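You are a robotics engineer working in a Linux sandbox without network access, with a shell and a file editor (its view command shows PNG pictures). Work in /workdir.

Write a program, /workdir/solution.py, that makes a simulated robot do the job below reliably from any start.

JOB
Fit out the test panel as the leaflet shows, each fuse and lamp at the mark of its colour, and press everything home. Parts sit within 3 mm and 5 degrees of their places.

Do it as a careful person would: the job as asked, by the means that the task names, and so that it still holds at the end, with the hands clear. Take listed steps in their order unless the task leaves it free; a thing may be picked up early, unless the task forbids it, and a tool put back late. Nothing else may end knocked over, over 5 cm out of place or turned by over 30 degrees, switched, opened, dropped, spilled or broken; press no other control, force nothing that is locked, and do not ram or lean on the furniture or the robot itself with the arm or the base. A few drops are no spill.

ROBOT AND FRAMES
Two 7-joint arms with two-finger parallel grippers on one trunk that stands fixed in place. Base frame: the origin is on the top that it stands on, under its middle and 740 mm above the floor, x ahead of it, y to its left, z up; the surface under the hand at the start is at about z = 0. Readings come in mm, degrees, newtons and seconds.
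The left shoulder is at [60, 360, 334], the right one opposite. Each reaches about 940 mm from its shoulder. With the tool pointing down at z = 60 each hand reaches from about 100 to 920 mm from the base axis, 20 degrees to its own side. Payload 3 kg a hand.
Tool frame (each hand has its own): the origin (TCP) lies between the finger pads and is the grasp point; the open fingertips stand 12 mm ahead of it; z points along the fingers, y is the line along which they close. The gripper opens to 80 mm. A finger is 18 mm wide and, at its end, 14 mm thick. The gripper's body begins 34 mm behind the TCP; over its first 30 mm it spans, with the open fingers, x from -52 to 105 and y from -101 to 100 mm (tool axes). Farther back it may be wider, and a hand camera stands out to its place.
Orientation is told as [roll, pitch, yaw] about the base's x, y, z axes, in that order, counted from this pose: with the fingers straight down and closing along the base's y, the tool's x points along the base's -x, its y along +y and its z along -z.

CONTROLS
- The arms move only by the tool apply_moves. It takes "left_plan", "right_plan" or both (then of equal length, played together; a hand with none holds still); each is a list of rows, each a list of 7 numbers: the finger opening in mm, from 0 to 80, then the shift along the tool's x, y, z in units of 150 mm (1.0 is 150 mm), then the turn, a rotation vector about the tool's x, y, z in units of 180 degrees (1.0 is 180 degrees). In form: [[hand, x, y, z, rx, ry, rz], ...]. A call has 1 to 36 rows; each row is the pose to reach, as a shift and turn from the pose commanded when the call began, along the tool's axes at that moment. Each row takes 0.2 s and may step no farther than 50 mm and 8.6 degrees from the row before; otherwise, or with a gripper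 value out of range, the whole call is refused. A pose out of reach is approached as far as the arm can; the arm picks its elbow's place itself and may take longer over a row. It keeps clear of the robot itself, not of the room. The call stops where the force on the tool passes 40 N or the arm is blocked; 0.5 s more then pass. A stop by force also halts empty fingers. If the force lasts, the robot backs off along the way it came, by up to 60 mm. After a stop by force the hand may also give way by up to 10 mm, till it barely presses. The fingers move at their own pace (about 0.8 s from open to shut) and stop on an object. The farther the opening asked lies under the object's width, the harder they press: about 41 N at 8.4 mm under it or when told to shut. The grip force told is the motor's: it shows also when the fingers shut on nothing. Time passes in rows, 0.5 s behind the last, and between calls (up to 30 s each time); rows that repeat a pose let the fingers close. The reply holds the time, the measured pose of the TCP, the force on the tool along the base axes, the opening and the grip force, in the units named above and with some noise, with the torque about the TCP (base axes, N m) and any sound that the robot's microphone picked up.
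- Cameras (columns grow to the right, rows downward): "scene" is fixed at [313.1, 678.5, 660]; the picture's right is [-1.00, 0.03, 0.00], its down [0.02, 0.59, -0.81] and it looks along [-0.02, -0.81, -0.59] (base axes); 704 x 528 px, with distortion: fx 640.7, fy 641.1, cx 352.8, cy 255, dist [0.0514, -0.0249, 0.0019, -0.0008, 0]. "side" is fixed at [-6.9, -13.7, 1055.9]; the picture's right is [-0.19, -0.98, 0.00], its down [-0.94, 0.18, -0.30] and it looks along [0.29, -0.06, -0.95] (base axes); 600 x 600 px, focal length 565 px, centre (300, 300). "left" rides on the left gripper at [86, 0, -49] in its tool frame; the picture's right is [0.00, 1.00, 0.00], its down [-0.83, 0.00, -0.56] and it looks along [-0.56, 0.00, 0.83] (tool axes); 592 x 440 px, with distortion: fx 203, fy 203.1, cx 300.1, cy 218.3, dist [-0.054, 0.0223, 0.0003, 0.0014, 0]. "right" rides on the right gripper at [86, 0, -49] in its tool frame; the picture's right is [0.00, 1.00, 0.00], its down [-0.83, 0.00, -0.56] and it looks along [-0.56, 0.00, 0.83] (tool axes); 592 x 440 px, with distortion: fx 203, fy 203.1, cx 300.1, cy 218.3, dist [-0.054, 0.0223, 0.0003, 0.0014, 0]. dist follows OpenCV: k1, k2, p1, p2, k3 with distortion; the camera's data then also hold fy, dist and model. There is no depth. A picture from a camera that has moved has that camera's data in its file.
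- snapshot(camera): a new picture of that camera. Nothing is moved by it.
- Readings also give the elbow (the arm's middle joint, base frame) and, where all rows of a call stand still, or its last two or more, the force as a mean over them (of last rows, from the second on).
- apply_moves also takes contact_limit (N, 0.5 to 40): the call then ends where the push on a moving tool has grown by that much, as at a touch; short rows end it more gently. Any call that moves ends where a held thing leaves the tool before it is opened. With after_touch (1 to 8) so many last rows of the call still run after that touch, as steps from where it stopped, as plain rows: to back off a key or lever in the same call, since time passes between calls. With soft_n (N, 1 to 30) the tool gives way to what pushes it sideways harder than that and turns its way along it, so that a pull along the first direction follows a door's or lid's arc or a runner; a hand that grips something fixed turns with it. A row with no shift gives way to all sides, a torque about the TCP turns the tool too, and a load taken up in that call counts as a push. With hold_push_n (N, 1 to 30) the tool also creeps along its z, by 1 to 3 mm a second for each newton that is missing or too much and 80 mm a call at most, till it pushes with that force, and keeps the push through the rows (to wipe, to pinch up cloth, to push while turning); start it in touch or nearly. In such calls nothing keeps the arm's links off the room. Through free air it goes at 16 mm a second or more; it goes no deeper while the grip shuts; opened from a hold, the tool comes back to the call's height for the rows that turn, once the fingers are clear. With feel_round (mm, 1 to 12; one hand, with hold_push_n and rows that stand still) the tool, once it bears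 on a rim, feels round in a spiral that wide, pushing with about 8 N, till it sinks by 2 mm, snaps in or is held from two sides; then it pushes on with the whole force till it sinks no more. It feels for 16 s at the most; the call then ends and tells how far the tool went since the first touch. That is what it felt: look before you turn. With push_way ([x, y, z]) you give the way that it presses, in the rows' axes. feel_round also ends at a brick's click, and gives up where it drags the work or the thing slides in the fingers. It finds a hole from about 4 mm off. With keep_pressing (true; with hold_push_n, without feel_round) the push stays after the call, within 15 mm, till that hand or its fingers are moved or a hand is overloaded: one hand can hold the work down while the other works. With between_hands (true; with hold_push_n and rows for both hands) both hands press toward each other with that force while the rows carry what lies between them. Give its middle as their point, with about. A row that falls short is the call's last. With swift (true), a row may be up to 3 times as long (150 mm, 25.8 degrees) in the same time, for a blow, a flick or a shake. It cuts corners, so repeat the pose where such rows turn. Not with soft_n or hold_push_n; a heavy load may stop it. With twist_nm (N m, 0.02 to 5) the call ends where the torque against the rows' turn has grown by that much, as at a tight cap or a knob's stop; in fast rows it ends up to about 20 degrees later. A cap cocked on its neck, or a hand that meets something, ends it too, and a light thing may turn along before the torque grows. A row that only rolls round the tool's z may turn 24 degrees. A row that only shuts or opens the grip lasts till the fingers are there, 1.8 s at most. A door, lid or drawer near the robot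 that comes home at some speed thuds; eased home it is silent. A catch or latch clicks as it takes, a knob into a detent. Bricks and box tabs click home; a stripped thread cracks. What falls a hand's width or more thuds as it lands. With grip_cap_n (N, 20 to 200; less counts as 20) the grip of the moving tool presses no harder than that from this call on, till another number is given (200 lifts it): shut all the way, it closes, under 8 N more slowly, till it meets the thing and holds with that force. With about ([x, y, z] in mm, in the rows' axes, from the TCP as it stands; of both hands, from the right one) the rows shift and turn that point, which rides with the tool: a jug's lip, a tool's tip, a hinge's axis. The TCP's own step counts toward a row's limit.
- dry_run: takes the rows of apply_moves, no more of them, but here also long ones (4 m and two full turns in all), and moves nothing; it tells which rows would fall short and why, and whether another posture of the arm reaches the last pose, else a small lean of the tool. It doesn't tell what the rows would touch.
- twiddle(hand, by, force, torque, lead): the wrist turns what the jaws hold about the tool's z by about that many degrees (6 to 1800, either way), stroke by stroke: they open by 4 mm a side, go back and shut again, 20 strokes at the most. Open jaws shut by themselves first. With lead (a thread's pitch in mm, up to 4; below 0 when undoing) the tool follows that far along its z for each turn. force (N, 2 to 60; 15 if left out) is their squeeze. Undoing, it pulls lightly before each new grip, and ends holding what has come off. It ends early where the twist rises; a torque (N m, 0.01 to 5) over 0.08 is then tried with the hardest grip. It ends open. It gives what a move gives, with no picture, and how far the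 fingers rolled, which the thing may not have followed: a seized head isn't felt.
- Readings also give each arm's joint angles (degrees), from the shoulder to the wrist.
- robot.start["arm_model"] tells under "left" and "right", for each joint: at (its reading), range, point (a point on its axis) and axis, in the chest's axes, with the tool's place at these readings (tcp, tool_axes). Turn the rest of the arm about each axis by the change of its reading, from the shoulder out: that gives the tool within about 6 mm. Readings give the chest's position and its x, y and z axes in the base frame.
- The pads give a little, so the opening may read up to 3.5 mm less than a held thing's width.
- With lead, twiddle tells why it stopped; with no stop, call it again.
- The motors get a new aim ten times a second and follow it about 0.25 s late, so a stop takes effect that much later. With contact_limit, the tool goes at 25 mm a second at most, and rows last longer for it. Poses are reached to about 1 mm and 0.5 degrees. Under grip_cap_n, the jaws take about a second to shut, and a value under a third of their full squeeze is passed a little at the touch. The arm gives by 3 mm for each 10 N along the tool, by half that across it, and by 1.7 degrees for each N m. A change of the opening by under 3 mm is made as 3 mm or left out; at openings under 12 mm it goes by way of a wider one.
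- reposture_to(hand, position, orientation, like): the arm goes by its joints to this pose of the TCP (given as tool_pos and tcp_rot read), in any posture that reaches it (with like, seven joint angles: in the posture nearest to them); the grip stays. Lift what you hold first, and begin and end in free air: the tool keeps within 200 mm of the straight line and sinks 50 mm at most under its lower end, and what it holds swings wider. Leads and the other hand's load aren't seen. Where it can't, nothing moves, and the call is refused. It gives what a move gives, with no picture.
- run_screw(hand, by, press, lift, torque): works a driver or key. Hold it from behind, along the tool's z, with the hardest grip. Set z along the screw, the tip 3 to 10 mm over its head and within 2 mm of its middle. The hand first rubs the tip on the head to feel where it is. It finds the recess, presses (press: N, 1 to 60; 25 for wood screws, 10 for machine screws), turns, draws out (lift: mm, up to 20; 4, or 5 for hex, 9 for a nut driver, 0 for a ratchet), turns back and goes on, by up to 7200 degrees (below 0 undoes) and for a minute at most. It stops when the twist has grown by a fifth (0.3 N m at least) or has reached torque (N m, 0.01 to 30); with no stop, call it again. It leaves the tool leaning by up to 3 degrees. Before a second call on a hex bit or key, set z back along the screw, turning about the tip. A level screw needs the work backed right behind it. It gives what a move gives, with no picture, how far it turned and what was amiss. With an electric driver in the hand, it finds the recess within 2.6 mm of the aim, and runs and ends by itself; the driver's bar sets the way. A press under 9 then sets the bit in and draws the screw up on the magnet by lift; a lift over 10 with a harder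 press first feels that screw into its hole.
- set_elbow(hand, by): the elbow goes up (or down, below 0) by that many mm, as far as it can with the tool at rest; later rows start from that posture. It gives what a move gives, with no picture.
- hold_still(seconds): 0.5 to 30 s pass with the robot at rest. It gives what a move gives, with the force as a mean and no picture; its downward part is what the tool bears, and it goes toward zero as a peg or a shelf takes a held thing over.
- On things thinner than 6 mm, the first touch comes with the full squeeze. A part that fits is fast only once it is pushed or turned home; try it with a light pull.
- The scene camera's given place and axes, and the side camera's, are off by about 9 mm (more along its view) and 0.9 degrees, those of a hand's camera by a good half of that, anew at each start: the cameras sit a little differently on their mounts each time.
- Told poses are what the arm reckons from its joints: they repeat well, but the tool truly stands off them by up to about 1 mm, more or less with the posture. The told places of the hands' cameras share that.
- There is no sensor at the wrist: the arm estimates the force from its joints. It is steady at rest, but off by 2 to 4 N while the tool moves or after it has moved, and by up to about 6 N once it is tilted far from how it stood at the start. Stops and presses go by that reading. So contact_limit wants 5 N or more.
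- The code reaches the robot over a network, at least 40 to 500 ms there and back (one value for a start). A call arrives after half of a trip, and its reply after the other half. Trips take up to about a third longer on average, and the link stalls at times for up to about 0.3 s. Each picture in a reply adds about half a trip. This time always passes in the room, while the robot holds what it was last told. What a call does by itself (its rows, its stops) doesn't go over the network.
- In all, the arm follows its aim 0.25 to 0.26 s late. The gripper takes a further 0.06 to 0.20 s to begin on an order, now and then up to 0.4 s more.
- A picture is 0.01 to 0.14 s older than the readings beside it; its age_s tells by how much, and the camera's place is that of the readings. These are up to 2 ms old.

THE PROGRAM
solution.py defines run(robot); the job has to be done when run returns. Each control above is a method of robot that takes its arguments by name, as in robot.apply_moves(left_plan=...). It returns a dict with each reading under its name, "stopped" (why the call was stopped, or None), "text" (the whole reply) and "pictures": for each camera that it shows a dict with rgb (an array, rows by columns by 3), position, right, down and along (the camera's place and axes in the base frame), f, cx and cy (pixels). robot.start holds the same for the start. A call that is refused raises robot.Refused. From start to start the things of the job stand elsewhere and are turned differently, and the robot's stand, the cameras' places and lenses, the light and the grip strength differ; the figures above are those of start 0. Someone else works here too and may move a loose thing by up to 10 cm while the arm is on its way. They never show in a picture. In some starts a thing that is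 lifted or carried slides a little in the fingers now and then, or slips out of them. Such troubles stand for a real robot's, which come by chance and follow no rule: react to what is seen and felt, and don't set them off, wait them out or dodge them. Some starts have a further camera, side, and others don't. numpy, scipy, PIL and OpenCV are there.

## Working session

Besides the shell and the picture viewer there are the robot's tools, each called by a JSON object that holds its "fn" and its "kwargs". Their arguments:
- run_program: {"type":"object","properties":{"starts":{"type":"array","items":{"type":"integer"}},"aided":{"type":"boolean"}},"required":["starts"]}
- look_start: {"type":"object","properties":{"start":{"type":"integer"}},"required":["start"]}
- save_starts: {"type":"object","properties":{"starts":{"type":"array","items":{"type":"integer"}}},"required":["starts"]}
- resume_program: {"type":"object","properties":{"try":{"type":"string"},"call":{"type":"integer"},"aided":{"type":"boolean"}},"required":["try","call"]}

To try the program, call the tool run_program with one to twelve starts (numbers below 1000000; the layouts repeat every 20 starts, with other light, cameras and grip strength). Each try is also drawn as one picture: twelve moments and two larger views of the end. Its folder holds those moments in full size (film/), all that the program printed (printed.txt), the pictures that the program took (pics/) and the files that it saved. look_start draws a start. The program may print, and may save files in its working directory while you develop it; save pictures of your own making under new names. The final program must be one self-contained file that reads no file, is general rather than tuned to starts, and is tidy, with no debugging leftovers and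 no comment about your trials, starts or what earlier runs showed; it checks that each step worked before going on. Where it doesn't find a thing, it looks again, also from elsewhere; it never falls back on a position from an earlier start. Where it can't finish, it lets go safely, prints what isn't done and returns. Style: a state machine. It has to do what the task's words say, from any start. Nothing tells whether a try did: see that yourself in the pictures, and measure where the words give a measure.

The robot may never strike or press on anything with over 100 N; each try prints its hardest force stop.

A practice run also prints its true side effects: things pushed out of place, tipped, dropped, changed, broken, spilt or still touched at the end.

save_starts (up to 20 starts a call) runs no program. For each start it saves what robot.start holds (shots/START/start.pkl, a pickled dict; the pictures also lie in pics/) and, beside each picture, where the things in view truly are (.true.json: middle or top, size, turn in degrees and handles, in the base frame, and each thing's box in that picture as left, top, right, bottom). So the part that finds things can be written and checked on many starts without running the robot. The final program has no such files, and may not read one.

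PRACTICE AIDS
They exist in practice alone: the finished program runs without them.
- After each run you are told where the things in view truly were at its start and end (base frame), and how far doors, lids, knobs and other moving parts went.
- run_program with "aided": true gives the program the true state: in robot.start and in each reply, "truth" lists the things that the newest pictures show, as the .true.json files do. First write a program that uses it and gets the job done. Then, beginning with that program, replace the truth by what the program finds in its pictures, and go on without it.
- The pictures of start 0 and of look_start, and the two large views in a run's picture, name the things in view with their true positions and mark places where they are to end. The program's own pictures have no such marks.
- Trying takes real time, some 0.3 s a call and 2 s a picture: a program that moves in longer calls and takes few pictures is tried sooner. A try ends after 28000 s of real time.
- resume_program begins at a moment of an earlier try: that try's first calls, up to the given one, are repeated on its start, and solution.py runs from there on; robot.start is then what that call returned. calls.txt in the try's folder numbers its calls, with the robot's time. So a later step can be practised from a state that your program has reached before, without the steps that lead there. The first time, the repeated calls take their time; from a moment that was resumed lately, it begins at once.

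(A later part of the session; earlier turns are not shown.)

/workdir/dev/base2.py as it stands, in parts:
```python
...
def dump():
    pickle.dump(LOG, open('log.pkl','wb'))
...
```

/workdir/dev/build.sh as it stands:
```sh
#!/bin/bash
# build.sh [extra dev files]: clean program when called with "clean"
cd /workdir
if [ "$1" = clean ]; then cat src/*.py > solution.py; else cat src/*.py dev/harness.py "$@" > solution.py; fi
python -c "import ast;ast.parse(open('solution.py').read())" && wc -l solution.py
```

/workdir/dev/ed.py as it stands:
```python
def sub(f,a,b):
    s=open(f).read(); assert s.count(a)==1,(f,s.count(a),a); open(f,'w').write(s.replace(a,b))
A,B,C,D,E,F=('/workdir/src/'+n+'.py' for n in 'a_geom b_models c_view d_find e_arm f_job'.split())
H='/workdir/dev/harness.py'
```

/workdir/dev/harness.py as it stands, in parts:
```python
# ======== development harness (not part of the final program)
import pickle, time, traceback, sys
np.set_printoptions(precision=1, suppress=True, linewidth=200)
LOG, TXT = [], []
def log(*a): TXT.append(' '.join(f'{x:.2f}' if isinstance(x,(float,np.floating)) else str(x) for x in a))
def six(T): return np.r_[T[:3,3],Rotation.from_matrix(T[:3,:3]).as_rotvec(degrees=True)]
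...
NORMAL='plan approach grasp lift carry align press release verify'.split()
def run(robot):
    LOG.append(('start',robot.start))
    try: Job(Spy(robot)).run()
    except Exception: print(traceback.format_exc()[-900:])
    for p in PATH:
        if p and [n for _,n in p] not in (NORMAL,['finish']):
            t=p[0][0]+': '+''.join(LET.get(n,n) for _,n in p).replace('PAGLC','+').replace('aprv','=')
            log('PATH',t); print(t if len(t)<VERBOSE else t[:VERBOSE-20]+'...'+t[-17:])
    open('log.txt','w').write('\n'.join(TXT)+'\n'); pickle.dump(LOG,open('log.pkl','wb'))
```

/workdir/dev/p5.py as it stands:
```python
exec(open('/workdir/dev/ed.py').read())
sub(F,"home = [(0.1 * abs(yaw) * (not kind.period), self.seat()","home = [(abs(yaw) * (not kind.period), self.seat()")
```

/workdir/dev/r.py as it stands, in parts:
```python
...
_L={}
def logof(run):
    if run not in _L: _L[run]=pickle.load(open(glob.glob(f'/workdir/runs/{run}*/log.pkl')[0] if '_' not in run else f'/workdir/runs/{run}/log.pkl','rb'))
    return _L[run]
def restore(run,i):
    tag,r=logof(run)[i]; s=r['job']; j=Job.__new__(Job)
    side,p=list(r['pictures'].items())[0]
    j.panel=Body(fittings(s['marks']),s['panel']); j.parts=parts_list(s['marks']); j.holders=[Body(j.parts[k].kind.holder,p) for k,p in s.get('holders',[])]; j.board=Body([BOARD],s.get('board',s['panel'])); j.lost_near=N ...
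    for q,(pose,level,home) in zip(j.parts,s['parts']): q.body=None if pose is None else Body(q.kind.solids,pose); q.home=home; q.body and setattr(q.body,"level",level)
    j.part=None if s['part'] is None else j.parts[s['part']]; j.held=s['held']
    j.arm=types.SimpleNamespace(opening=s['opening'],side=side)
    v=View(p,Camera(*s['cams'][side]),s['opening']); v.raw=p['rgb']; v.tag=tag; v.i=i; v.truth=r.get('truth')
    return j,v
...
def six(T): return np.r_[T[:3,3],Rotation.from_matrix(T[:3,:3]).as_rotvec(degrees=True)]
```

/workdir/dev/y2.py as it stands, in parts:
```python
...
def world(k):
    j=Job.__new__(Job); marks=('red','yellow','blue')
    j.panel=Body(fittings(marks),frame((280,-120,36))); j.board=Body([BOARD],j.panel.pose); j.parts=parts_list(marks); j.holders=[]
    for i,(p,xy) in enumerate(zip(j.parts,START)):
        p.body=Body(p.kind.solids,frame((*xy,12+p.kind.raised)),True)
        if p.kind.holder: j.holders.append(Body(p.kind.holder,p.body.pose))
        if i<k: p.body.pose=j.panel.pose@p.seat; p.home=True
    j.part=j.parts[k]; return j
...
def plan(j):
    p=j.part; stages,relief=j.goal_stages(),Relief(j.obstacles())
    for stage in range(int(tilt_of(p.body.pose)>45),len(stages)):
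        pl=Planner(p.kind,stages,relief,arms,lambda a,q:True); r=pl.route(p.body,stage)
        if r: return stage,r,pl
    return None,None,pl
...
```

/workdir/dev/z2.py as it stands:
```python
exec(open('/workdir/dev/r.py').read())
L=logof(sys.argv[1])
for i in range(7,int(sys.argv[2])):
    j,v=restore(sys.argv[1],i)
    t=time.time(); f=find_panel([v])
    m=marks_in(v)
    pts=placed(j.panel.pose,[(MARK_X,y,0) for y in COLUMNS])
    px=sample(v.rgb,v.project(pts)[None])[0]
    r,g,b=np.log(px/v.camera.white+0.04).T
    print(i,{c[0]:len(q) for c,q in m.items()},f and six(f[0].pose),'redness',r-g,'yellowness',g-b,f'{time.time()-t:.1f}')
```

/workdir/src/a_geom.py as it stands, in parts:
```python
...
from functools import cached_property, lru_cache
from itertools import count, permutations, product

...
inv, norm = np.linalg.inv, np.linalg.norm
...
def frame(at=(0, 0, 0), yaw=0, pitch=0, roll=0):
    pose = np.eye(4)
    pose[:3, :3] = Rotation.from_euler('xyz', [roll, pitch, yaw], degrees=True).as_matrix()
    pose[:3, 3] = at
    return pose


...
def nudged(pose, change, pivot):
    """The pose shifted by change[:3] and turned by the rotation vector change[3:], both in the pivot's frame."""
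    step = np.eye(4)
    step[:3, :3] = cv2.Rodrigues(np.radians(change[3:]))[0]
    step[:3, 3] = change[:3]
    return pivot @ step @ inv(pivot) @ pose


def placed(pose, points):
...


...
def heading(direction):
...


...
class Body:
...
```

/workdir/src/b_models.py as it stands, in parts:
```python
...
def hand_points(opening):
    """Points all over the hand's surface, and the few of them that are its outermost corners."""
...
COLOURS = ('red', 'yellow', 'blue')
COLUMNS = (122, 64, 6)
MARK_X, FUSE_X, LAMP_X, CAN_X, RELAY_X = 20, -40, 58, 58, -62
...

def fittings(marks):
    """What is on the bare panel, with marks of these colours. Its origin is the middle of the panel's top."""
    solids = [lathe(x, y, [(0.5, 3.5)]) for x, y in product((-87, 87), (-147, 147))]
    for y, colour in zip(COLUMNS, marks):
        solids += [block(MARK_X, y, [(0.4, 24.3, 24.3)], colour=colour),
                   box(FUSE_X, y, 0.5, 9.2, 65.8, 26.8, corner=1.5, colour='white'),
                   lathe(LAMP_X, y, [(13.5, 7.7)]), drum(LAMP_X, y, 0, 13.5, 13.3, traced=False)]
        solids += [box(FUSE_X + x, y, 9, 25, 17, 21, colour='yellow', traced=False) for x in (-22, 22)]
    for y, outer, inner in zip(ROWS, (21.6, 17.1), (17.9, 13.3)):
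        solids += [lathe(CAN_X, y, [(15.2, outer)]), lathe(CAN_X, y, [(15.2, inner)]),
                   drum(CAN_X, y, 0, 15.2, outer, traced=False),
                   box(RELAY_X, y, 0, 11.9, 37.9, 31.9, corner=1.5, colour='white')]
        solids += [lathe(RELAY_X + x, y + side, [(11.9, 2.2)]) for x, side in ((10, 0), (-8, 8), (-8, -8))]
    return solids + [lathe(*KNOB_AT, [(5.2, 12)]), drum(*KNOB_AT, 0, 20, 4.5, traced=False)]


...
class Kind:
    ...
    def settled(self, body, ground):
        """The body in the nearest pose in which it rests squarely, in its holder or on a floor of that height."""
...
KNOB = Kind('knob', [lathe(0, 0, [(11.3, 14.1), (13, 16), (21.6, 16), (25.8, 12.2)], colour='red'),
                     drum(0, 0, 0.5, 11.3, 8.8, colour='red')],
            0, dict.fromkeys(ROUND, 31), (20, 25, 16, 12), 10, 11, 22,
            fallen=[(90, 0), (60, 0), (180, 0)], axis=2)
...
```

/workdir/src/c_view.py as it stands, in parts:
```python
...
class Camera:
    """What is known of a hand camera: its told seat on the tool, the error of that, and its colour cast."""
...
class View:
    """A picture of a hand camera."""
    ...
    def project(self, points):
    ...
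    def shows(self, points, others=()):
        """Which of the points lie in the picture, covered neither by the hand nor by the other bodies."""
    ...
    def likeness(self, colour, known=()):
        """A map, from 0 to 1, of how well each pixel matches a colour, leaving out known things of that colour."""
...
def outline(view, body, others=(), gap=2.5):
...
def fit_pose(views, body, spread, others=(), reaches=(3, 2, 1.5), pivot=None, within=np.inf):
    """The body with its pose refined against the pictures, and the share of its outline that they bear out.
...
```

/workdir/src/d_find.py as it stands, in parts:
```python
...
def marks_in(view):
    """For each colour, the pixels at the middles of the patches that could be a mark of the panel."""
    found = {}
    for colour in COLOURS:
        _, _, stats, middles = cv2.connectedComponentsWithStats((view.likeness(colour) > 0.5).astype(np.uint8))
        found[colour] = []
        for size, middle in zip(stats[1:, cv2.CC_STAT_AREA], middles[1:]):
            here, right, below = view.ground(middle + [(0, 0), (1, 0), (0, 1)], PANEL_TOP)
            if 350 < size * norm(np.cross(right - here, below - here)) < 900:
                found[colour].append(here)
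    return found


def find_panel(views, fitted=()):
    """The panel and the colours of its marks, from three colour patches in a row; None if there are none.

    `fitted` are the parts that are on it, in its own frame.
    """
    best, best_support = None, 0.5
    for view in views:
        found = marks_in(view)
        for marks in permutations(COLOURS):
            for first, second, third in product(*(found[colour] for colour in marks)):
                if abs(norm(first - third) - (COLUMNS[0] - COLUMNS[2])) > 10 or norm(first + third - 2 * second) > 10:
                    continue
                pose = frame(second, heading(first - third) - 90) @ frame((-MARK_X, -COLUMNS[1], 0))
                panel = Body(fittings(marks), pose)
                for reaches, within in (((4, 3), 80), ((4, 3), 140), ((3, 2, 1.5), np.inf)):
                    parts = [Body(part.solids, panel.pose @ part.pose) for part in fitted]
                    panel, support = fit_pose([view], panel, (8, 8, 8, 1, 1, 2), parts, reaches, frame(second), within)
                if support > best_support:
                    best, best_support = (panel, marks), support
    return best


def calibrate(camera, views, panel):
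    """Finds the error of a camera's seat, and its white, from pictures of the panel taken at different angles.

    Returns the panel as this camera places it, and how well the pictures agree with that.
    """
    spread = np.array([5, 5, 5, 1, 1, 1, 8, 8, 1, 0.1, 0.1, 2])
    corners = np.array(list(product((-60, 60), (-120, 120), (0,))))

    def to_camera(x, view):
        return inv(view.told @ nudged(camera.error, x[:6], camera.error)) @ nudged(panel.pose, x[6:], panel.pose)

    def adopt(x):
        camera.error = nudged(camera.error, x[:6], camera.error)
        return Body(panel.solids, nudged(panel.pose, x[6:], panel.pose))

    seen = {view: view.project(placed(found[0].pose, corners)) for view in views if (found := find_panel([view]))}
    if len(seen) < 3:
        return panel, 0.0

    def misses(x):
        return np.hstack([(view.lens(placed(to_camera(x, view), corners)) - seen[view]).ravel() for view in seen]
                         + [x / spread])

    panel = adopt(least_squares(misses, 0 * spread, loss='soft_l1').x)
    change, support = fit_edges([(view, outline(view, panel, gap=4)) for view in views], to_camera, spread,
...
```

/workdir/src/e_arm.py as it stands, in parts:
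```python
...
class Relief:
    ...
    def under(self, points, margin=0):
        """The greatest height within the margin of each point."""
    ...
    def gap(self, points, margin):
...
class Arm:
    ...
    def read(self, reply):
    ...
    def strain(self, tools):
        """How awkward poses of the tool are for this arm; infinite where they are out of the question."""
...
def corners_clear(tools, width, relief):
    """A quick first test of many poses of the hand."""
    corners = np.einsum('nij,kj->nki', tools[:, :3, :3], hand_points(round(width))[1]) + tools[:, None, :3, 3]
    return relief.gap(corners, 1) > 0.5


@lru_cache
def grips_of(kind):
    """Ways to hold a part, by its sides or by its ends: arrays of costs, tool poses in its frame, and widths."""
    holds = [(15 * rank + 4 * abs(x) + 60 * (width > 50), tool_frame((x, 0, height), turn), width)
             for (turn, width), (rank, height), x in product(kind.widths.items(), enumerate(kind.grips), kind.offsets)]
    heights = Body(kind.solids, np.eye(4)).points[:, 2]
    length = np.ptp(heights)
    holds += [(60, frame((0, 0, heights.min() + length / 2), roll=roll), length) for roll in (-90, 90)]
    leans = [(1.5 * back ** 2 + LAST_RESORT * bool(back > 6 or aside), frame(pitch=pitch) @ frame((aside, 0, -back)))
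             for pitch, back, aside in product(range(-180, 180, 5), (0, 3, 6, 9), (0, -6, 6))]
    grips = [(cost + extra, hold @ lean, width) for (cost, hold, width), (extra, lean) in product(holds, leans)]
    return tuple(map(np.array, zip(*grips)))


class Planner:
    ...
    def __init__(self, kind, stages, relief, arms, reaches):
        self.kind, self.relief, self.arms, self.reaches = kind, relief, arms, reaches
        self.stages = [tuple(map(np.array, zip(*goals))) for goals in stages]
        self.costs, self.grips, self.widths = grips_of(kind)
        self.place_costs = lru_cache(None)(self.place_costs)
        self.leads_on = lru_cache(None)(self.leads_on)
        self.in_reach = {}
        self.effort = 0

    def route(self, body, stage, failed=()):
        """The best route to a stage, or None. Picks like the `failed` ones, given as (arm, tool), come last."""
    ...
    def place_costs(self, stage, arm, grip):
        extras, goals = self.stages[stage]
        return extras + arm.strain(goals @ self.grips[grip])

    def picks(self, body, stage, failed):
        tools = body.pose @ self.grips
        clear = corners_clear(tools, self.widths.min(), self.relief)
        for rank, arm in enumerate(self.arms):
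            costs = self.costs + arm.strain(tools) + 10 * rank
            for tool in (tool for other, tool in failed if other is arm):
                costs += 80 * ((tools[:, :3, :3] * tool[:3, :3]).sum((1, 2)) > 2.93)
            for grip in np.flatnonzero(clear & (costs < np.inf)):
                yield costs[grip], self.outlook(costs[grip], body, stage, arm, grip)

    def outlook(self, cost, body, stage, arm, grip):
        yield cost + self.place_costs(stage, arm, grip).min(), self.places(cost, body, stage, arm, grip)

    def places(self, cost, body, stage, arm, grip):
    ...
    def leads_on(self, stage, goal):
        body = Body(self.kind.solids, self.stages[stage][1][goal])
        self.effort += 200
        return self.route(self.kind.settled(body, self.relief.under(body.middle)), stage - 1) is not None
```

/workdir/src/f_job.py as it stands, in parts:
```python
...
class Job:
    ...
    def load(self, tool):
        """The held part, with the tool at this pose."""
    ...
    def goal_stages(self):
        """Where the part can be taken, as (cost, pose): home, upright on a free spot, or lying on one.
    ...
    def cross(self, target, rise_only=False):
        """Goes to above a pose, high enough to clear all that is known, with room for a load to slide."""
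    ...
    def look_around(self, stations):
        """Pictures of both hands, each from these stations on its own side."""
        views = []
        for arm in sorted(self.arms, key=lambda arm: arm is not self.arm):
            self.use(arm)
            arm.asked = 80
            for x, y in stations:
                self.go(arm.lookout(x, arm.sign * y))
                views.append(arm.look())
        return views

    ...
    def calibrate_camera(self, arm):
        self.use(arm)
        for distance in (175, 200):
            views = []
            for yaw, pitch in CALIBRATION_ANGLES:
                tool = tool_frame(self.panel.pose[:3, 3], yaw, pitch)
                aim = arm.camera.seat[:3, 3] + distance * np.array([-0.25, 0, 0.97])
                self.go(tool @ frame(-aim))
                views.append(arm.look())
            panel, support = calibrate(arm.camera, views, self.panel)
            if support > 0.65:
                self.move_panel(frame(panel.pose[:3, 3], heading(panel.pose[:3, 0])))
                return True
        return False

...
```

```bash
cd /workdir && for r in 17 19 20 21 22 23 24; do echo $r $(stat -c '%y' runs/022_start$r/solution.py | cut -c12-19) $(ls -l --time-style=full-iso runs/022_start$r/pics | awk 'NR>1{print substr($7,1,8)}' | sort | sed -n '1p;$p') $(stat -c '%y' runs/022_start$r/printed.txt runs/022_start$r/film.png| cut -c12-19); done; ls runs/022_start19/pics | tail -3; grep -A12 "knob plan" runs/022_start17/log.txt | cut -c1-200 | head -20; grep -h -A1 "knob plan" runs/022*/log.txt | head -3; grep -h "cpu" runs/022*/log.txt | sort -k2 -n -r | head -30 | tr '\n' ' '
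```

```text
17 04:56:06 00:00:00 00:00:00 05:07:11 00:00:00
19 04:55:24 00:00:00 00:00:00 04:55:24 00:00:00
20 04:56:06 00:00:00 00:00:00 05:07:53 00:00:00
21 04:56:07 00:00:00 00:00:00 05:08:28 00:00:00
22 04:55:45 00:00:00 00:00:00 05:09:47 00:00:00
23 04:55:44 00:00:00 00:00:00 05:06:42 00:00:00
24 04:55:46 00:00:00 00:00:00 05:08:25 00:00:00
344_right.png
351_right.json
351_right.png
## knob plan t 420.30 call 305
     dry every row is in reach
     dry every row is in reach
     dry every row is in reach
   route (408,-395,28 t0 h0) stage 0 dry 3 effort 2741 ('right', 31, 45, array([ 410., -396.,   41.,  -15.,   15.,    0.]), array([ 279., -210.,   76.,  -15.,   15.,   -0.]))
   cpu 4.42
## knob approach t 420.30 call 308
     mv 309 r 2  [ 335.5 -178.1  131.2] [  0.2  15.4 -15.5] F [ 0.2 -3.9 -0.8] w 45.40 J [ 15  -8  16 161  21  39  28] 
     mv 310 r 7  [ 409.7 -396.1  132.4] [ -0.1  14.9 -15. ] F [ 0.9 -2.7 -0.5] w 45.40 J [ -5  -3  -2 155   3  43   6] 
     pic 83
   follow 1 (409,-395,28 t0 h0) off 1.06 score 0.85
   cpu 0.08
## knob grasp t 428.40 call 311
## knob plan t 420.30 call 305
     dry every row is in reach
--
   cpu 24.15    cpu 23.40    cpu 22.55    cpu 19.33    cpu 19.21    cpu 19.14    cpu 19.13    cpu 18.78    cpu 18.23    cpu 18.06    cpu 17.19    cpu 12.84    cpu 12.59    cpu 12.20    cpu 11.77    cpu 11.47    cpu 9.72    cpu 8.37    cpu 6.77    cpu 5.75    cpu 4.62    cpu 4.60    cpu 4.60    cpu 4.59    cpu 4.42    cpu 4.36    cpu 4.28    cpu 4.17    cpu 4.07    cpu 4.06 
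```

{"fn": "resume_program", "kwargs": {"try": "022_start19", "call": 1}}

```text
start 19: the program ran to its end; ended at 1 s after 0 calls; force stops 0; side effects: none; picture: runs/023_start19/film.png
truly, at the start (base frame, mm): big can capacitor middle [325.0, -355.0, 47.0], turned -90.0 degrees; small can capacitor middle [325.0, -435.0, 41.0], turned -90.0 degrees; red fuse middle [280.0, 159.0, 24.0], turned -90.0 degrees; yellow fuse middle [280.0, 94.0, 24.0], turned -90.0 degrees; blue fuse middle [280.0, 224.0, 24.0], turned -90.0 degrees; porcelain fuse cover middle [400.0, 225.0, 33.0], turned -90.0 degrees; porcelain fuse cover middle [400.0, 160.0, 33.0], turned -90.0 degrees; porcelain fuse cover middle [400.0, 95.0, 33.0], turned -90.0 degrees; red pilot lamp middle [205.0, 95.0, 31.0], turned -90.0 degrees; yellow pilot lamp middle [205.0, 225.0, 31.0], turned -90.0 degrees; blue pilot lamp middle [205.0, 160.0, 31.0], turned -90.0 degrees; mushroom knob middle [410.0, -395.0, 25.0], turned -90.0 degrees; plug-in relay middle [235.0, -355.0, 40.0], turned -90.0 degrees; plug-in relay middle [235.0, -435.0, 40.0], turned -90.0 degrees; test panel leaflet middle [595.0, -120.0, 133.0], turned -90.0 degrees; panel parts board middle [325.0, -120.0, 13.0], turned -90.0 degrees
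truly, at the end (base frame, mm): big can capacitor middle [325.0, -355.0, 47.0], turned -90.0 degrees; small can capacitor middle [325.0, -435.0, 41.0], turned -90.0 degrees; red fuse middle [280.0, 159.0, 24.0], turned -90.0 degrees; yellow fuse middle [280.0, 94.0, 24.0], turned -90.0 degrees; blue fuse middle [280.0, 224.0, 24.0], turned -90.0 degrees; porcelain fuse cover middle [400.0, 225.0, 33.0], turned -90.0 degrees; porcelain fuse cover middle [400.0, 160.0, 33.0], turned -90.0 degrees; porcelain fuse cover middle [400.0, 95.0, 33.0], turned -90.0 degrees; red pilot lamp middle [205.0, 95.0, 31.0], turned -90.0 degrees; yellow pilot lamp middle [205.0, 225.0, 31.0], turned -90.0 degrees; blue pilot lamp middle [205.0, 160.0, 31.0], turned -90.0 degrees; mushroom knob middle [410.0, -395.0, 25.0], turned -90.0 degrees; plug-in relay middle [235.0, -355.0, 40.0], turned -90.0 degrees; plug-in relay middle [235.0, -435.0, 40.0], turned -90.0 degrees; test panel leaflet middle [595.0, -120.0, 133.0], turned -90.0 degrees; panel parts board middle [325.0, -120.0, 13.0], turned -90.0 degrees
Traceback (most recent call last):
  File "solution.py", line 1723, in run
    try: Job(Spy(robot)).run()
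         ~~~^^^^^^^^^^^^
  File "solution.py", line 1058, in __init__
    self.arms = [Arm(robot, side) for side in ('left', 'right')]
                 ~~~^^^^^^^^^^^^^
  File "solution.py", line 777, in __init__
    picture = robot.start['pictures'][side]
              ~~~~~~~~~~~~~~~~~~~~~~~^^^^^^
KeyError: 'left'
```

```bash
cd /workdir && cat > dev/p6.py <<'EOF'
exec(open('/workdir/dev/ed.py').read())
sub(E,"""    grips = [(cost + extra, hold @ lean, width) for (cost, hold, width), (extra, lean) in product(holds, leans)]
    return tuple(map(np.array, zip(*grips)))
""","""    (costs, holds, widths), (extras, leans) = (map(np.array, zip(*entries)) for entries in (holds, leans))
    return (costs[:, None] + extras).ravel(), (holds[:, None] @ leans).reshape(-1, 4, 4), widths.repeat(len(leans))
""")
sub(E,"""    corners = np.einsum('nij,kj->nki', tools[:, :3, :3], hand_points(round(width))[1]) + tools[:, None, :3, 3]
    return relief.gap(corners, 1) > 0.5
""","""    corners = hand_points(round(width))[1]
    return np.hstack([relief.gap(corners @ some[:, :3, :3].swapaxes(1, 2) + some[:, None, :3, 3], 1) > 0.5
                      for some in np.array_split(tools, len(tools) // 4000 + 1)])
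""")
sub(E,"""            for grip in np.flatnonzero(clear & (costs < np.inf)):
                yield costs[grip], self.outlook(costs[grip], body, stage, arm, grip)

    def outlook(self, cost, body, stage, arm, grip):
        yield cost + self.place_costs(stage, arm, grip).min(), self.places(cost, body, stage, arm, grip)
""","""            grips = np.flatnonzero(clear & (costs < np.inf))
            grips = grips[costs[grips].argsort()]
            yield 0, self.in_turn(costs, body, stage, arm, grips)

    def in_turn(self, costs, body, stage, arm, grips):
        for grip in grips[:1]:
            yield (costs[grip] + self.place_costs(stage, arm, grip).min(),
                   self.places(costs[grip], body, stage, arm, grip))
            yield costs[grip], self.in_turn(costs, body, stage, arm, grips[1:])
""")
sub(D,"""                if abs(norm(first - third) - (COLUMNS[0] - COLUMNS[2])) > 10 or norm(first + third - 2 * second) > 10:
                    continue
                pose = frame(second, heading(first - third) - 90) @ frame((-MARK_X, -COLUMNS[1], 0))
                panel = Body(fittings(marks), pose)
                for reaches, within in (((4, 3), 80), ((4, 3), 140), ((3, 2, 1.5), np.inf)):
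                    parts = [Body(part.solids, panel.pose @ part.pose) for part in fitted]
                    panel, support = fit_pose([view], panel, (8, 8, 8, 1, 1, 2), parts, reaches, frame(second), within)
""","""                scale = norm(first - third) / (COLUMNS[0] - COLUMNS[2])
                if abs(scale - 1) > 0.25 or norm(first + third - 2 * second) > 10:
                    continue
                middle = frame(eye + (second - eye) / scale, heading(first - third) - 90)
                panel = Body(fittings(marks), middle @ frame((-MARK_X, -COLUMNS[1], 0)))
                for reaches, within in (((4, 3), 80), ((4, 3), 140), ((3, 2, 1.5), np.inf)):
                    parts = [Body(part.solids, panel.pose @ part.pose) for part in fitted]
                    panel, support = fit_pose([view], panel, (8, 8, 8, 1, 1, 2), parts, reaches, middle, within)
""")
sub(D,"""        found = marks_in(view)
        for marks in""","""        found, eye = marks_in(view), view.pose[:3, 3]
        for marks in""")
sub(D,"if 350 < size * norm(np.cross(right - here, below - here)) < 900:","if 300 < size * norm(np.cross(right - here, below - here)) < 1000:")
sub(D,"    if len(seen) < 3:","    if len(seen) < 2:")
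sub(D,"spread = np.array([5, 5, 5, 1, 1, 1, 8, 8, 1, 0.1, 0.1, 2])","spread = np.array([5, 5, 8, 1, 1, 1, 8, 8, 1, 0.1, 0.1, 2])")
sub(F,"""        for distance in (175, 200):
            views = []
            for yaw""","""        views = []
        for distance in (175, 200, 160):
            for yaw""")
sub(H,"LOG, TXT = [], []\ndef log(*a): TXT.append(' '.join(f'{x:.2f}' if isinstance(x,(float,np.floating)) else str(x) for x in a))",
"""class Log:
    n=0; f=None
    def append(s,e): s.f=s.f or open('log.pkl','wb'); pickle.dump(e,s.f); s.f.flush(); s.n+=1
    def __len__(s): return s.n
LOG=Log(); TXT=open('log.txt','w',1)
def log(*a): TXT.write(' '.join(f'{x:.2f}' if isinstance(x,(float,np.floating)) else str(x) for x in a)+'\\n')""")
sub(H,"    open('log.txt','w').write('\\n'.join(TXT)+'\\n'); pickle.dump(LOG,open('log.pkl','wb'))\n","    log('MEM',resource.getrusage(resource.RUSAGE_SELF).ru_maxrss/1e3,'CPU',time.process_time())\n")
sub(H,"import pickle, time, traceback, sys","import pickle, time, traceback, sys, resource")
sub(H,"not in (NORMAL,['finish'])","not in (NORMAL,['finish'],['finish','R'],['plan','R']+NORMAL[1:])")
sub('/workdir/dev/r.py',"""    if run not in _L: _L[run]=pickle.load(open(glob.glob(f'/workdir/runs/{run}*/log.pkl')[0] if '_' not in run else f'/workdir/runs/{run}/log.pkl','rb'))
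""","""    if run not in _L:
        if len(_L)>2: _L.clear()
        f=open(f'/workdir/runs/{run}/log.pkl','rb'); L=[]
        try:
            while True: L.append(pickle.load(f))
        except EOFError: pass
        _L[run]=L[0] if isinstance(L[0],list) else L
""")
EOF
python dev/p6.py && dev/build.sh && python - <<'EOF'
import resource,sys
sys.argv=['x','0','1','0','3','6','9','11','12']
exec(open('/workdir/dev/y2.py').read())
print(resource.getrusage(resource.RUSAGE_SELF).ru_maxrss/1e3,'MB')
EOF
python dev/z2.py 022_start28 17 | cut -c1-90
cat > dev/z3.py <<'EOF'
# calibration under larger camera errors
exec(open('/workdir/dev/r.py').read())
rng=np.random.default_rng(int(sys.argv[1]))
for run in sys.argv[2:]:
    L=logof(run); idx=[i for i,(t,r) in enumerate(L) if 'survey' in t]
    out=[]
    for side in ('right','left'):
        mine=[i for i in idx if side in L[i][1]['pictures']]
        if len(mine)<8: continue
        j,v=restore(run,mine[3]); cam=v.camera; white=cam.white.copy()
        res=[]
        for k in range(3):
            cam.white=white.copy()
            e=np.r_[rng.normal(0,1,3)*(4,4,7),rng.normal(0,0.5,3)]*(k>0)
            cam.error=nudged(np.eye(4),e,np.eye(4))
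            sv=[View(L[i][1]['pictures'][side],cam,80) for i in mine[:3]]
            f=sum(find_panel([q]) is not None for q in sv)
            views=[View(L[i][1]['pictures'][side],cam,80) for i in mine[3:8]]
            n=sum(find_panel([q]) is not None for q in views)
            e0=cam.error.copy()
            p,s=calibrate(cam,views,j.panel)
            res.append(f'{f},{n} d{norm((cam.error-e0)[:3,3]):.0f} s{s:.2f} {six(p.pose)[:3].round(1)}')
        print(run,side[0],' | '.join(res),flush=True)
EOF
python dev/z3.py 0 022_start28 022_start26 021_start15 022_start29 022_start17
```

```text
1739 solution.py
blue fuse (280,224,24 t0 h0) | 0l w13+14 [0,15]>[241,-114,65,0,15] 1s
fuse cover (400,95,34 t0 h0) | 0l w34+14 [0,15]>[240,-114,68,0,15] 0s
blue lamp (205,160,42 t0 h0) | 0l w21+14 [0,25]>[339,-114,71,0,25] 0s
small capacitor (325,-435,45 t0 h0) | 0r w26+14 [-15,15]>[338,-242,74,-15,15] 0s
knob (410,-395,30 t0 h0) | 0r w31+14 [-15,15]>[280,-210,77,-15,15] 3s
relay (235,-355,54 t0 h0) | 0r w27+14 [0,30]>[218,-178,74,0,30] 0s
345.204 MB
7 {'r': 1, 'y': 3, 'b': 1} None redness [ 1.11  0.16 -0.52] yellowness [ 0.17  0.66 -0.6 ]
8 {'r': 2, 'y': 1, 'b': 1} None redness [ 1.14  0.17 -0.27] yellowness [ 0.19  0.72 -0.47]
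9 {'r': 1, 'y': 5, 'b': 1} [ 280.1  -121.91   24.59   -0.1     0.1     0.1 ] redness [ 1.2
10 {'r': 3, 'y': 5, 'b': 3} [ 279.35 -122.68   24.8    -0.16    0.06    0.17] redness [ 1.
11 {'r': 3, 'y': 5, 'b': 1} [ 273.62 -121.77   26.16   -0.01   -0.08    0.23] redness [ 1.
12 {'r': 3, 'y': 1, 'b': 1} None redness [ 1.03  0.15 -0.5 ] yellowness [ 0.13  0.6  -0.59
13 {'r': 1, 'y': 0, 'b': 1} None redness [ 1.06  0.16 -0.24] yellowness [ 0.12  0.62 -0.44
14 {'r': 4, 'y': 4, 'b': 1} [ 280.24 -122.12   24.45   -0.07    0.07    0.12] redness [ 1.
15 {'r': 3, 'y': 3, 'b': 3} [ 279.27 -122.65   24.67   -0.12   -0.07    0.17] redness [ 1.
16 {'r': 3, 'y': 3, 'b': 2} [ 273.76 -121.95   26.      0.01   -0.11    0.19] redness [ 1.
022_start28 r 1,3 d11 s0.86 [ 279.6 -119.2   35.6] | 1,3 d6 s0.86 [ 279.6 -119.2   35.6] | 1,3 d13 s0.86 [ 279.6 -119.2   35.6]
022_start26 r 2,5 d4 s0.90 [ 279.5 -119.9   35.2] | 2,5 d3 s0.90 [ 279.5 -119.9   35.2] | 2,5 d7 s0.91 [ 279.5 -119.9   35.2]
022_start26 l 1,5 d15 s0.88 [ 279.3 -119.4   35. ] | 1,5 d11 s0.89 [ 279.3 -119.4   35. ] | 1,5 d11 s0.88 [ 279.4 -119.4   35. ]
021_start15 r 1,3 d6 s0.88 [ 280.  -119.7   35.7] | 1,3 d18 s0.88 [ 280.  -119.7   35.7] | 1,3 d11 s0.87 [ 280.  -119.7   35.7]
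021_start15 l 1,5 d9 s0.89 [ 281.1 -119.6   34.9] | 1,5 d14 s0.89 [ 281.1 -119.6   34.9] | 1,5 d12 s0.89 [ 281.1 -119.6   34.9]
022_start29 r 1,5 d5 s0.87 [ 280.7 -120.5   34.8] | 1,5 d9 s0.87 [ 280.7 -120.5   34.8] | 1,5 d12 s0.87 [ 280.7 -120.5   34.8]
022_start29 l 1,5 d6 s0.90 [ 279.5 -120.7   35. ] | 1,5 d9 s0.90 [ 279.5 -120.7   35. ] | 1,5 d3 s0.90 [ 279.5 -120.7   35. ]
022_start17 r 1,5 d10 s0.87 [ 279.  -119.7   34.9] | 1,5 d11 s0.87 [ 279.  -119.7   34.9] | 1,5 d16 s0.87 [ 279.  -119.7   34.9]
022_start17 l 2,5 d9 s0.90 [ 280.3 -119.2   34.9] | 2,5 d5 s0.91 [ 280.3 -119.2   34.9] | 2,5 d5 s0.90 [ 280.3 -119.2   34.9]
```

```bash
cd /workdir && cat > dev/z4.py <<'EOF'
exec(open('/workdir/dev/r.py').read())
for run,i in (('022_start28',7),('022_start28',8),('022_start28',12),('021_start15',7),('021_start15',8)):
    j,v=restore(run,i)
    print(run,i,v.camera.white,{c[0]:[q[:2].round().tolist() for q in l] for c,l in marks_in(v).items()})
    pts=placed(j.panel.pose,[(MARK_X,y,0) for y in COLUMNS])
    for c,p in zip(COLOURS,v.project(pts).round().astype(int)):
        n,lab,st,mid=cv2.connectedComponentsWithStats((v.likeness(c)>0.5).astype(np.uint8))
        k=lab[p[1],p[0]]; print('   ',c,k and st[k],v.likeness(c)[p[1],p[0]],v.raw[p[1],p[0]])
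EOF
python dev/z4.py
```

```text
022_start28 7 [225.32 199.52 178.23] {'r': [[296.0, -7.0]], 'y': [[277.0, 67.0], [341.0, -189.0], [339.0, -252.0]], 'b': [[297.0, -116.0]]}
    red [421 146  33  30 837] 1.0 [183  48  35]
    yellow [361 156  24  18 234] 0.88081306 [215 160  70]
    blue [294 146  29  30 836] 1.0 [ 45  73 125]
022_start28 8 [225.32 199.52 178.23] {'r': [[295.0, -5.0], [399.0, -371.0]], 'y': [[338.0, -184.0]], 'b': [[295.0, -114.0]]}
    red [ 412   21   44   54 1354] 1.0 [183  46  32]
    yellow [364  84  26  38 471] 1.0 [211 157  64]
    blue [298 130  38  40 843] 1.0 [ 72  87 129]
022_start28 12 [225.32 199.52 178.23] {'r': [[205.0, 83.0], [276.0, 128.0], [296.0, -6.0]], 'y': [[277.0, 69.0]], 'b': [[296.0, -116.0]]}
    red [407 147  28  26 630] 1.0 [179  52  40]
    yellow [354 161  20   9 103] 0.6397163 [214 162  76]
    blue [294 146  26  26 645] 1.0 [ 47  75 126]
021_start15 7 [236.78 212.98 187.39] {'r': [[300.0, -6.0]], 'y': [[280.0, 69.0], [347.0, -195.0], [344.0, -260.0]], 'b': [[300.0, -119.0]]}
    red [420 152  34  30 867] 1.0 [194  52  37]
    yellow [358 158  26  21 356] 1.0 [226 170  70]
    blue [290 151  29  30 862] 1.0 [ 47  76 131]
021_start15 8 [236.78 212.98 187.39] {'r': [[297.0, -5.0]], 'y': [[341.0, -194.0], [340.0, -257.0]], 'b': [[297.0, -118.0]]}
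    red [ 409   22   45   56 1418] 1.0 [222  58  41]
    yellow [361  92  25  34 343] 1.0 [255 194  81]
    blue [291 133  40  41 889] 1.0 [ 92 110 160]
```

```bash
cd /workdir && cat > dev/p7.py <<'EOF'
exec(open('/workdir/dev/ed.py').read())
s=open(D).read()
a=s.index("def find_panel("); b=s.index("def calibrate(")
s=s[:a]+'''def panel_guesses(view):
    """(mark colours, pose) that the panel could have, from any two colour patches at about the right distance."""
    found, eye = marks_in(view), view.pose[:3, 3]
    for marks, (one, other) in product(permutations(COLOURS), combinations(range(3), 2)):
        for first, second in product(found[marks[one]], found[marks[other]]):
            scale = norm(first - second) / (COLUMNS[one] - COLUMNS[other])
            if abs(scale - 1) < 0.2:
                mark = frame(eye + (first - eye) / scale, heading(first - second) - 90)
                yield marks, mark @ frame((-MARK_X, -COLUMNS[one], 0))


def find_panel(views, fitted=()):
    """(panel, mark colours), or None if it is not seen. `fitted` are the parts that are on it, in its own frame."""
    best, best_support = None, 0.55
    for view in views:
        for marks, pose in panel_guesses(view):
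            panel, pivot = Body(fittings(marks), pose), pose @ frame((MARK_X, COLUMNS[1], 0))
            for reaches, within in (((4, 3), 80), ((4, 3), 140), ((3, 2, 1.5), np.inf)):
                parts = [Body(part.solids, panel.pose @ part.pose) for part in fitted]
                panel, support = fit_pose([view], panel, (8, 8, 8, 1, 1, 2), parts, reaches, pivot, within)
                if support < 0.4:
                    break
            if support > best_support:
                best, best_support = (panel, marks), support
    return best


'''+s[b:]
open(D,'w').write(s)
sub(A,"from itertools import count,","from itertools import combinations, count,")
sub(B,"def fittings(marks):","@lru_cache\ndef fittings(marks):")
sub(E,"""        self.place_costs = lru_cache(None)(self.place_costs)
        self.leads_on = lru_cache(None)(self.leads_on)
        self.in_reach = {}
""","""        self.known_costs, self.in_reach, self.way_on = {}, {}, {}
""")
sub(E,"""        extras, goals = self.stages[stage]
        return extras + arm.strain(goals @ self.grips[grip])
""","""        if (stage, arm, grip) not in self.known_costs:
            extras, goals = self.stages[stage]
            self.known_costs[stage, arm, grip] = extras + arm.strain(goals @ self.grips[grip])
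        return self.known_costs[stage, arm, grip]
""")
sub(E,"""        body = Body(self.kind.solids, self.stages[stage][1][goal])
        self.effort += 200
        return self.route(self.kind.settled(body, self.relief.under(body.middle)), stage - 1) is not None
""","""        if (stage, goal) not in self.way_on:
            self.effort += 200
            body = Body(self.kind.solids, self.stages[stage][1][goal])
            self.way_on[stage, goal] = self.route(self.kind.settled(body, self.relief.under(body.middle)), stage - 1)
        return self.way_on[stage, goal] is not None
""")
EOF
python dev/p7.py && dev/build.sh && python - <<'EOF'
import resource,sys
sys.argv=['x','0','1','0','3','6','9','11','12']
exec(open('/workdir/dev/y2.py').read())
print(resource.getrusage(resource.RUSAGE_SELF).ru_maxrss/1e3,'MB')
EOF
cat > dev/z5.py <<'EOF'
exec(open('/workdir/dev/r.py').read())
for run in sys.argv[1:]:
    L=logof(run); idx=[i for i,(t,r) in enumerate(L) if 'survey' in t]
    j,_=restore(run,idx[-1]); s=L[idx[-1]][1]['job']; out=[]
    for i in idx[:16]:
        side,p=list(L[i][1]['pictures'].items())[0]
        v=View(p,Camera(s['cams'][side][0],np.eye(4),s['cams'][side][2]),80)
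        t=time.time(); g=list(panel_guesses(v)); good=[0];bad=[0]
        for marks,pose in g:
            panel,pivot=Body(fittings(marks),pose),pose@frame((MARK_X,COLUMNS[1],0))
            for reaches,within in (((4,3),80),((4,3),140),((3,2,1.5),np.inf)):
                panel,sup=fit_pose([v],panel,(8,8,8,1,1,2),(),reaches,pivot,within)
                if sup<0.4: break
            (good if norm(panel.pose[:2,3]-(280,-120))<25 and marks==COLOURS else bad).append(sup)
        out.append(f'{max(good)*100:.0f}/{max(bad)*100:.0f}({time.time()-t:.1f})')
    print(run[4:],' '.join(out),flush=True)
EOF
python dev/z5.py 022_start28 021_start15 022_start26 022_start29 021_start0
```

```text
1746 solution.py
blue fuse (280,224,24 t0 h0) | 0l w13+14 [0,15]>[241,-114,65,0,15] 1s
fuse cover (400,95,34 t0 h0) | 0l w34+14 [0,15]>[240,-114,68,0,15] 0s
blue lamp (205,160,42 t0 h0) | 0l w21+14 [0,25]>[339,-114,71,0,25] 0s
small capacitor (325,-435,45 t0 h0) | 0r w26+14 [-15,15]>[338,-242,74,-15,15] 0s
knob (410,-395,30 t0 h0) | 0r w31+14 [-15,15]>[280,-210,77,-15,15] 4s
relay (235,-355,54 t0 h0) | 0r w27+14 [0,30]>[218,-178,74,0,30] 0s
274.668 MBTraceback (most recent call last):
  File "/workdir/dev/z5.py", line 4, in <module>
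    j,_=restore(run,idx[-1]); s=L[idx[-1]][1]['job']; out=[]
        ~~~~~~~^^^^^^^^^^^^^
  File "<string>", line 17, in restore
TypeError: unhashable type: 'list'
```

```bash
cd /workdir && sed -i "s/fittings(s\['marks'\])/fittings(tuple(s['marks']))/" dev/r.py && python dev/z5.py 022_start28 021_start15 022_start26 022_start29 021_start0; python - <<'EOF'
import resource,sys,tracemalloc
sys.argv=['x','0','1']
exec(open('/workdir/dev/y2.py').read())
m=lambda s:print(s,resource.getrusage(resource.RUSAGE_SELF).ru_maxrss/1e3)
m('start'); j=world(11); m('world'); st=j.goal_stages(); m('stages'); grips_of(KNOB); m('grips'); plan(j); m('plan')
EOF
```

```text
start28 94/55(1.0) 93/86(0.9) 0/35(0.3) 84/35(0.5) 88/44(0.4) 96/50(0.2) 87/39(0.1) 88/43(0.1) 98/43(0.5) 84/40(0.9) 84/40(0.5) 85/30(0.2) 87/41(0.1) 92/39(0.6) 80/38(0.8) 81/39(0.6)
start15 90/53(0.8) 97/65(0.5) 0/35(0.3) 87/38(0.4) 88/44(0.5) 94/51(0.2) 88/37(0.1) 89/45(0.1) 97/43(0.5) 85/46(0.8) 86/39(0.4) 92/38(0.5) 93/46(0.6) 93/45(0.6) 90/45(0.7) 83/36(0.5)
start26 95/61(0.8) 92/64(0.5) 0/37(0.3) 86/39(0.4) 90/47(0.5) 94/57(0.3) 92/41(0.5) 92/47(0.6) 96/44(0.6) 90/44(0.7) 86/39(0.5) 90/43(0.6) 93/47(0.6) 91/47(0.7) 89/50(0.7) 86/40(0.7)
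start29 93/57(0.9) 91/65(0.5) 0/34(0.3) 87/38(0.4) 88/45(0.4) 95/51(0.2) 90/39(0.4) 91/44(0.5) 98/44(0.6) 89/42(0.9) 85/38(0.5) 89/40(0.5) 92/45(0.6) 93/45(0.6) 88/46(0.9) 88/39(0.5)
start0 93/53(0.9) 91/87(0.8) 0/35(0.3) 83/39(0.5) 89/46(0.5) 94/56(0.3) 89/38(0.2) 91/45(0.4) 98/44(0.6) 85/47(0.7) 84/38(0.5) 91/41(0.4) 93/47(0.5) 96/47(0.5) 88/46(0.7) 88/39(0.4)
start 99.896
world 99.896
stages 178.012
grips 178.012
plan 188.8
```

```bash
cd /workdir && cat > dev/z6.py <<'EOF'
exec(open('/workdir/dev/r.py').read())
for run in sys.argv[1:]:
    L=logof(run); s=L[12][1]['job']
    for i in (1,2,6):
        side,p=list(L[i][1]['pictures'].items())[0]
        v=View(p,Camera(s['cams'][side][0],np.eye(4),s['cams'][side][2]),80)
        for marks,pose in panel_guesses(v):
            panel,pivot=Body(fittings(marks),pose),pose@frame((MARK_X,COLUMNS[1],0))
            for reaches,within in (((4,3),80),((4,3),140),((3,2,1.5),np.inf)):
                panel,sup=fit_pose([v],panel,(8,8,8,1,1,2),(),reaches,pivot,within)
                if sup<0.4: break
            if sup>0.5: print(run,i,''.join(m[0] for m in marks),six(panel.pose).round(),f'{sup:.2f}',len(outline(v,panel).points),v.shows(placed(panel.pose,[(MARK_X,y,0) for y in COLUMNS])))
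EOF
python dev/z6.py 021_start0 022_start28
```

```text
021_start0 1 ryb [ 280. -115.   33.    1.    0.   -0.] 0.92 499 [ True  True  True]
021_start0 1 ryb [ 280. -115.   33.    1.    0.   -0.] 0.92 499 [ True  True  True]
021_start0 1 ryb [ 280. -115.   33.    1.    0.   -0.] 0.93 499 [ True  True  True]
021_start0 1 ybr [ 281. -173.   32.    1.   -0.    0.] 0.53 371 [ True  True  True]
021_start0 2 ryb [ 280. -115.   31.    0.    0.    0.] 0.91 232 [ True  True  True]
021_start0 2 ryb [ 280. -115.   31.    0.    0.    0.] 0.91 234 [ True  True  True]
021_start0 2 ryb [ 280. -114.   31.    0.    0.    0.] 0.91 231 [ True  True  True]
021_start0 2 ybr [ 280. -173.   31.    0.    0.    0.] 0.87 147 [ True  True False]
021_start0 2 bry [280. -57.  31.   0.   0.  -0.] 0.66 295 [ True  True  True]
021_start0 6 ryb [ 279. -118.   39.    0.    0.   -0.] 0.94 437 [False  True  True]
021_start0 6 byr [320.  17.  34.  -1.  -2. 180.] 0.56 160 [ True  True False]
022_start28 1 ryb [ 285. -122.   34.    0.   -0.    0.] 0.94 481 [ True  True  True]
022_start28 1 ryb [ 285. -122.   34.    0.   -0.    0.] 0.94 480 [ True  True  True]
022_start28 1 ryb [ 285. -122.   34.    0.   -0.    0.] 0.94 479 [ True  True  True]
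022_start28 1 ybr [ 285. -181.   34.    0.   -0.    1.] 0.55 339 [ True  True  True]
022_start28 2 ryb [ 286. -123.   32.    0.    0.    0.] 0.93 208 [ True  True False]
022_start28 2 ryb [ 286. -123.   32.    0.    0.    0.] 0.93 208 [ True  True False]
022_start28 2 ryb [ 286. -123.   32.    0.   -0.    0.] 0.93 207 [ True  True False]
022_start28 2 ybr [ 287. -181.   31.    0.   -0.    1.] 0.86 123 [ True False False]
022_start28 2 bry [285. -66.  32.   0.   0.   0.] 0.67 281 [ True  True  True]
022_start28 6 ryb [ 274. -121.   25.    0.    0.    0.] 0.96 433 [False  True  True]
022_start28 6 byr [ 314.   13.   21.    2.    1. -180.] 0.50 192 [ True  True False]
```

```bash
cd /workdir && cat > dev/p8.py <<'EOF'
exec(open('/workdir/dev/ed.py').read())
sub(D,"""            if abs(scale - 1) < 0.2:
                mark = frame(eye + (first - eye) / scale, heading(first - second) - 90)
                yield marks, mark @ frame((-MARK_X, -COLUMNS[one], 0))
""","""            if abs(scale - 1) < 0.2:
                pose = frame(eye + (first - eye) / scale, heading(first - second) - 90)
                pose = pose @ frame((-MARK_X, -COLUMNS[one], 0))
                if view.shows(placed(pose, [(MARK_X, y, 0) for y in COLUMNS])).all():
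                    yield marks, pose
""")
EOF
python dev/p8.py && dev/build.sh && python dev/z5.py 022_start28 021_start0 021_start12 021_start9 022_start24 && python dev/z3.py 1 022_start28 021_start15
```

```text
1748 solution.py
start28 94/55(0.9) 93/67(0.6) 0/35(0.3) 84/35(0.4) 88/44(0.4) 14/46(0.1) 87/39(0.1) 88/43(0.1) 98/43(0.5) 84/40(0.8) 84/40(0.5) 85/30(0.2) 87/41(0.1) 92/39(0.5) 80/38(0.7) 81/39(0.6)
start0 93/53(0.8) 91/66(0.7) 0/35(0.3) 83/39(0.4) 89/46(0.5) 0/45(0.2) 89/38(0.2) 91/45(0.4) 98/44(0.6) 85/47(0.7) 84/38(0.5) 91/41(0.5) 93/47(0.5) 96/47(0.5) 88/46(0.7) 88/39(0.4)
start12 94/56(0.9) 0/64(0.4) 0/32(0.3) 84/36(0.4) 89/41(0.5) 0/44(0.1) 88/34(0.3) 90/44(0.4) 93/40(0.5) 88/40(0.7) 81/37(0.5) 90/40(0.5) 92/45(0.5) 94/46(0.5) 87/45(0.6) 86/37(0.6)
start9 90/56(0.9) 0/61(0.4) 0/36(0.3) 87/35(0.4) 88/47(0.4) 0/48(0.2) 91/40(0.4) 90/47(0.4) 98/45(0.5) 89/44(0.8) 84/40(0.5) 91/39(0.5) 93/45(0.5) 94/42(0.6) 87/42(0.7) 84/36(0.5)
start24 94/55(0.9) 0/65(0.5) 0/32(0.3) 87/39(0.6) 89/42(0.5) 0/38(0.1) 93/42(0.5) 92/47(0.5) 96/43(0.6) 92/48(0.7) 86/39(0.5) 91/40(0.5) 92/45(0.5) 97/44(0.5) 88/45(0.8) 86/39(0.5)
022_start28 r 2,5 d11 s0.86 [ 279.6 -119.2   35.6] | 2,5 d13 s0.86 [ 279.6 -119.2   35.6] | 2,5 d10 s0.86 [ 279.6 -119.2   35.6]
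021_start15 r 2,5 d6 s0.88 [ 280.  -119.7   35.7] | 2,5 d17 s0.88 [ 280.  -119.7   35.7] | 2,5 d7 s0.88 [ 280.  -119.7   35.7]
021_start15 l 2,5 d9 s0.89 [ 281.1 -119.6   34.9] | 2,5 d9 s0.89 [ 281.1 -119.6   34.9] | 2,5 d9 s0.89 [ 281.1 -119.6   34.9]
```

```bash
cd /workdir && sed -i 's/best, best_support = None, 0.55/best, best_support = None, 0.7/' src/d_find.py && dev/build.sh && rm -rf runs/00* runs/01[0-4]*/pics
```

```text
1748 solution.py
```

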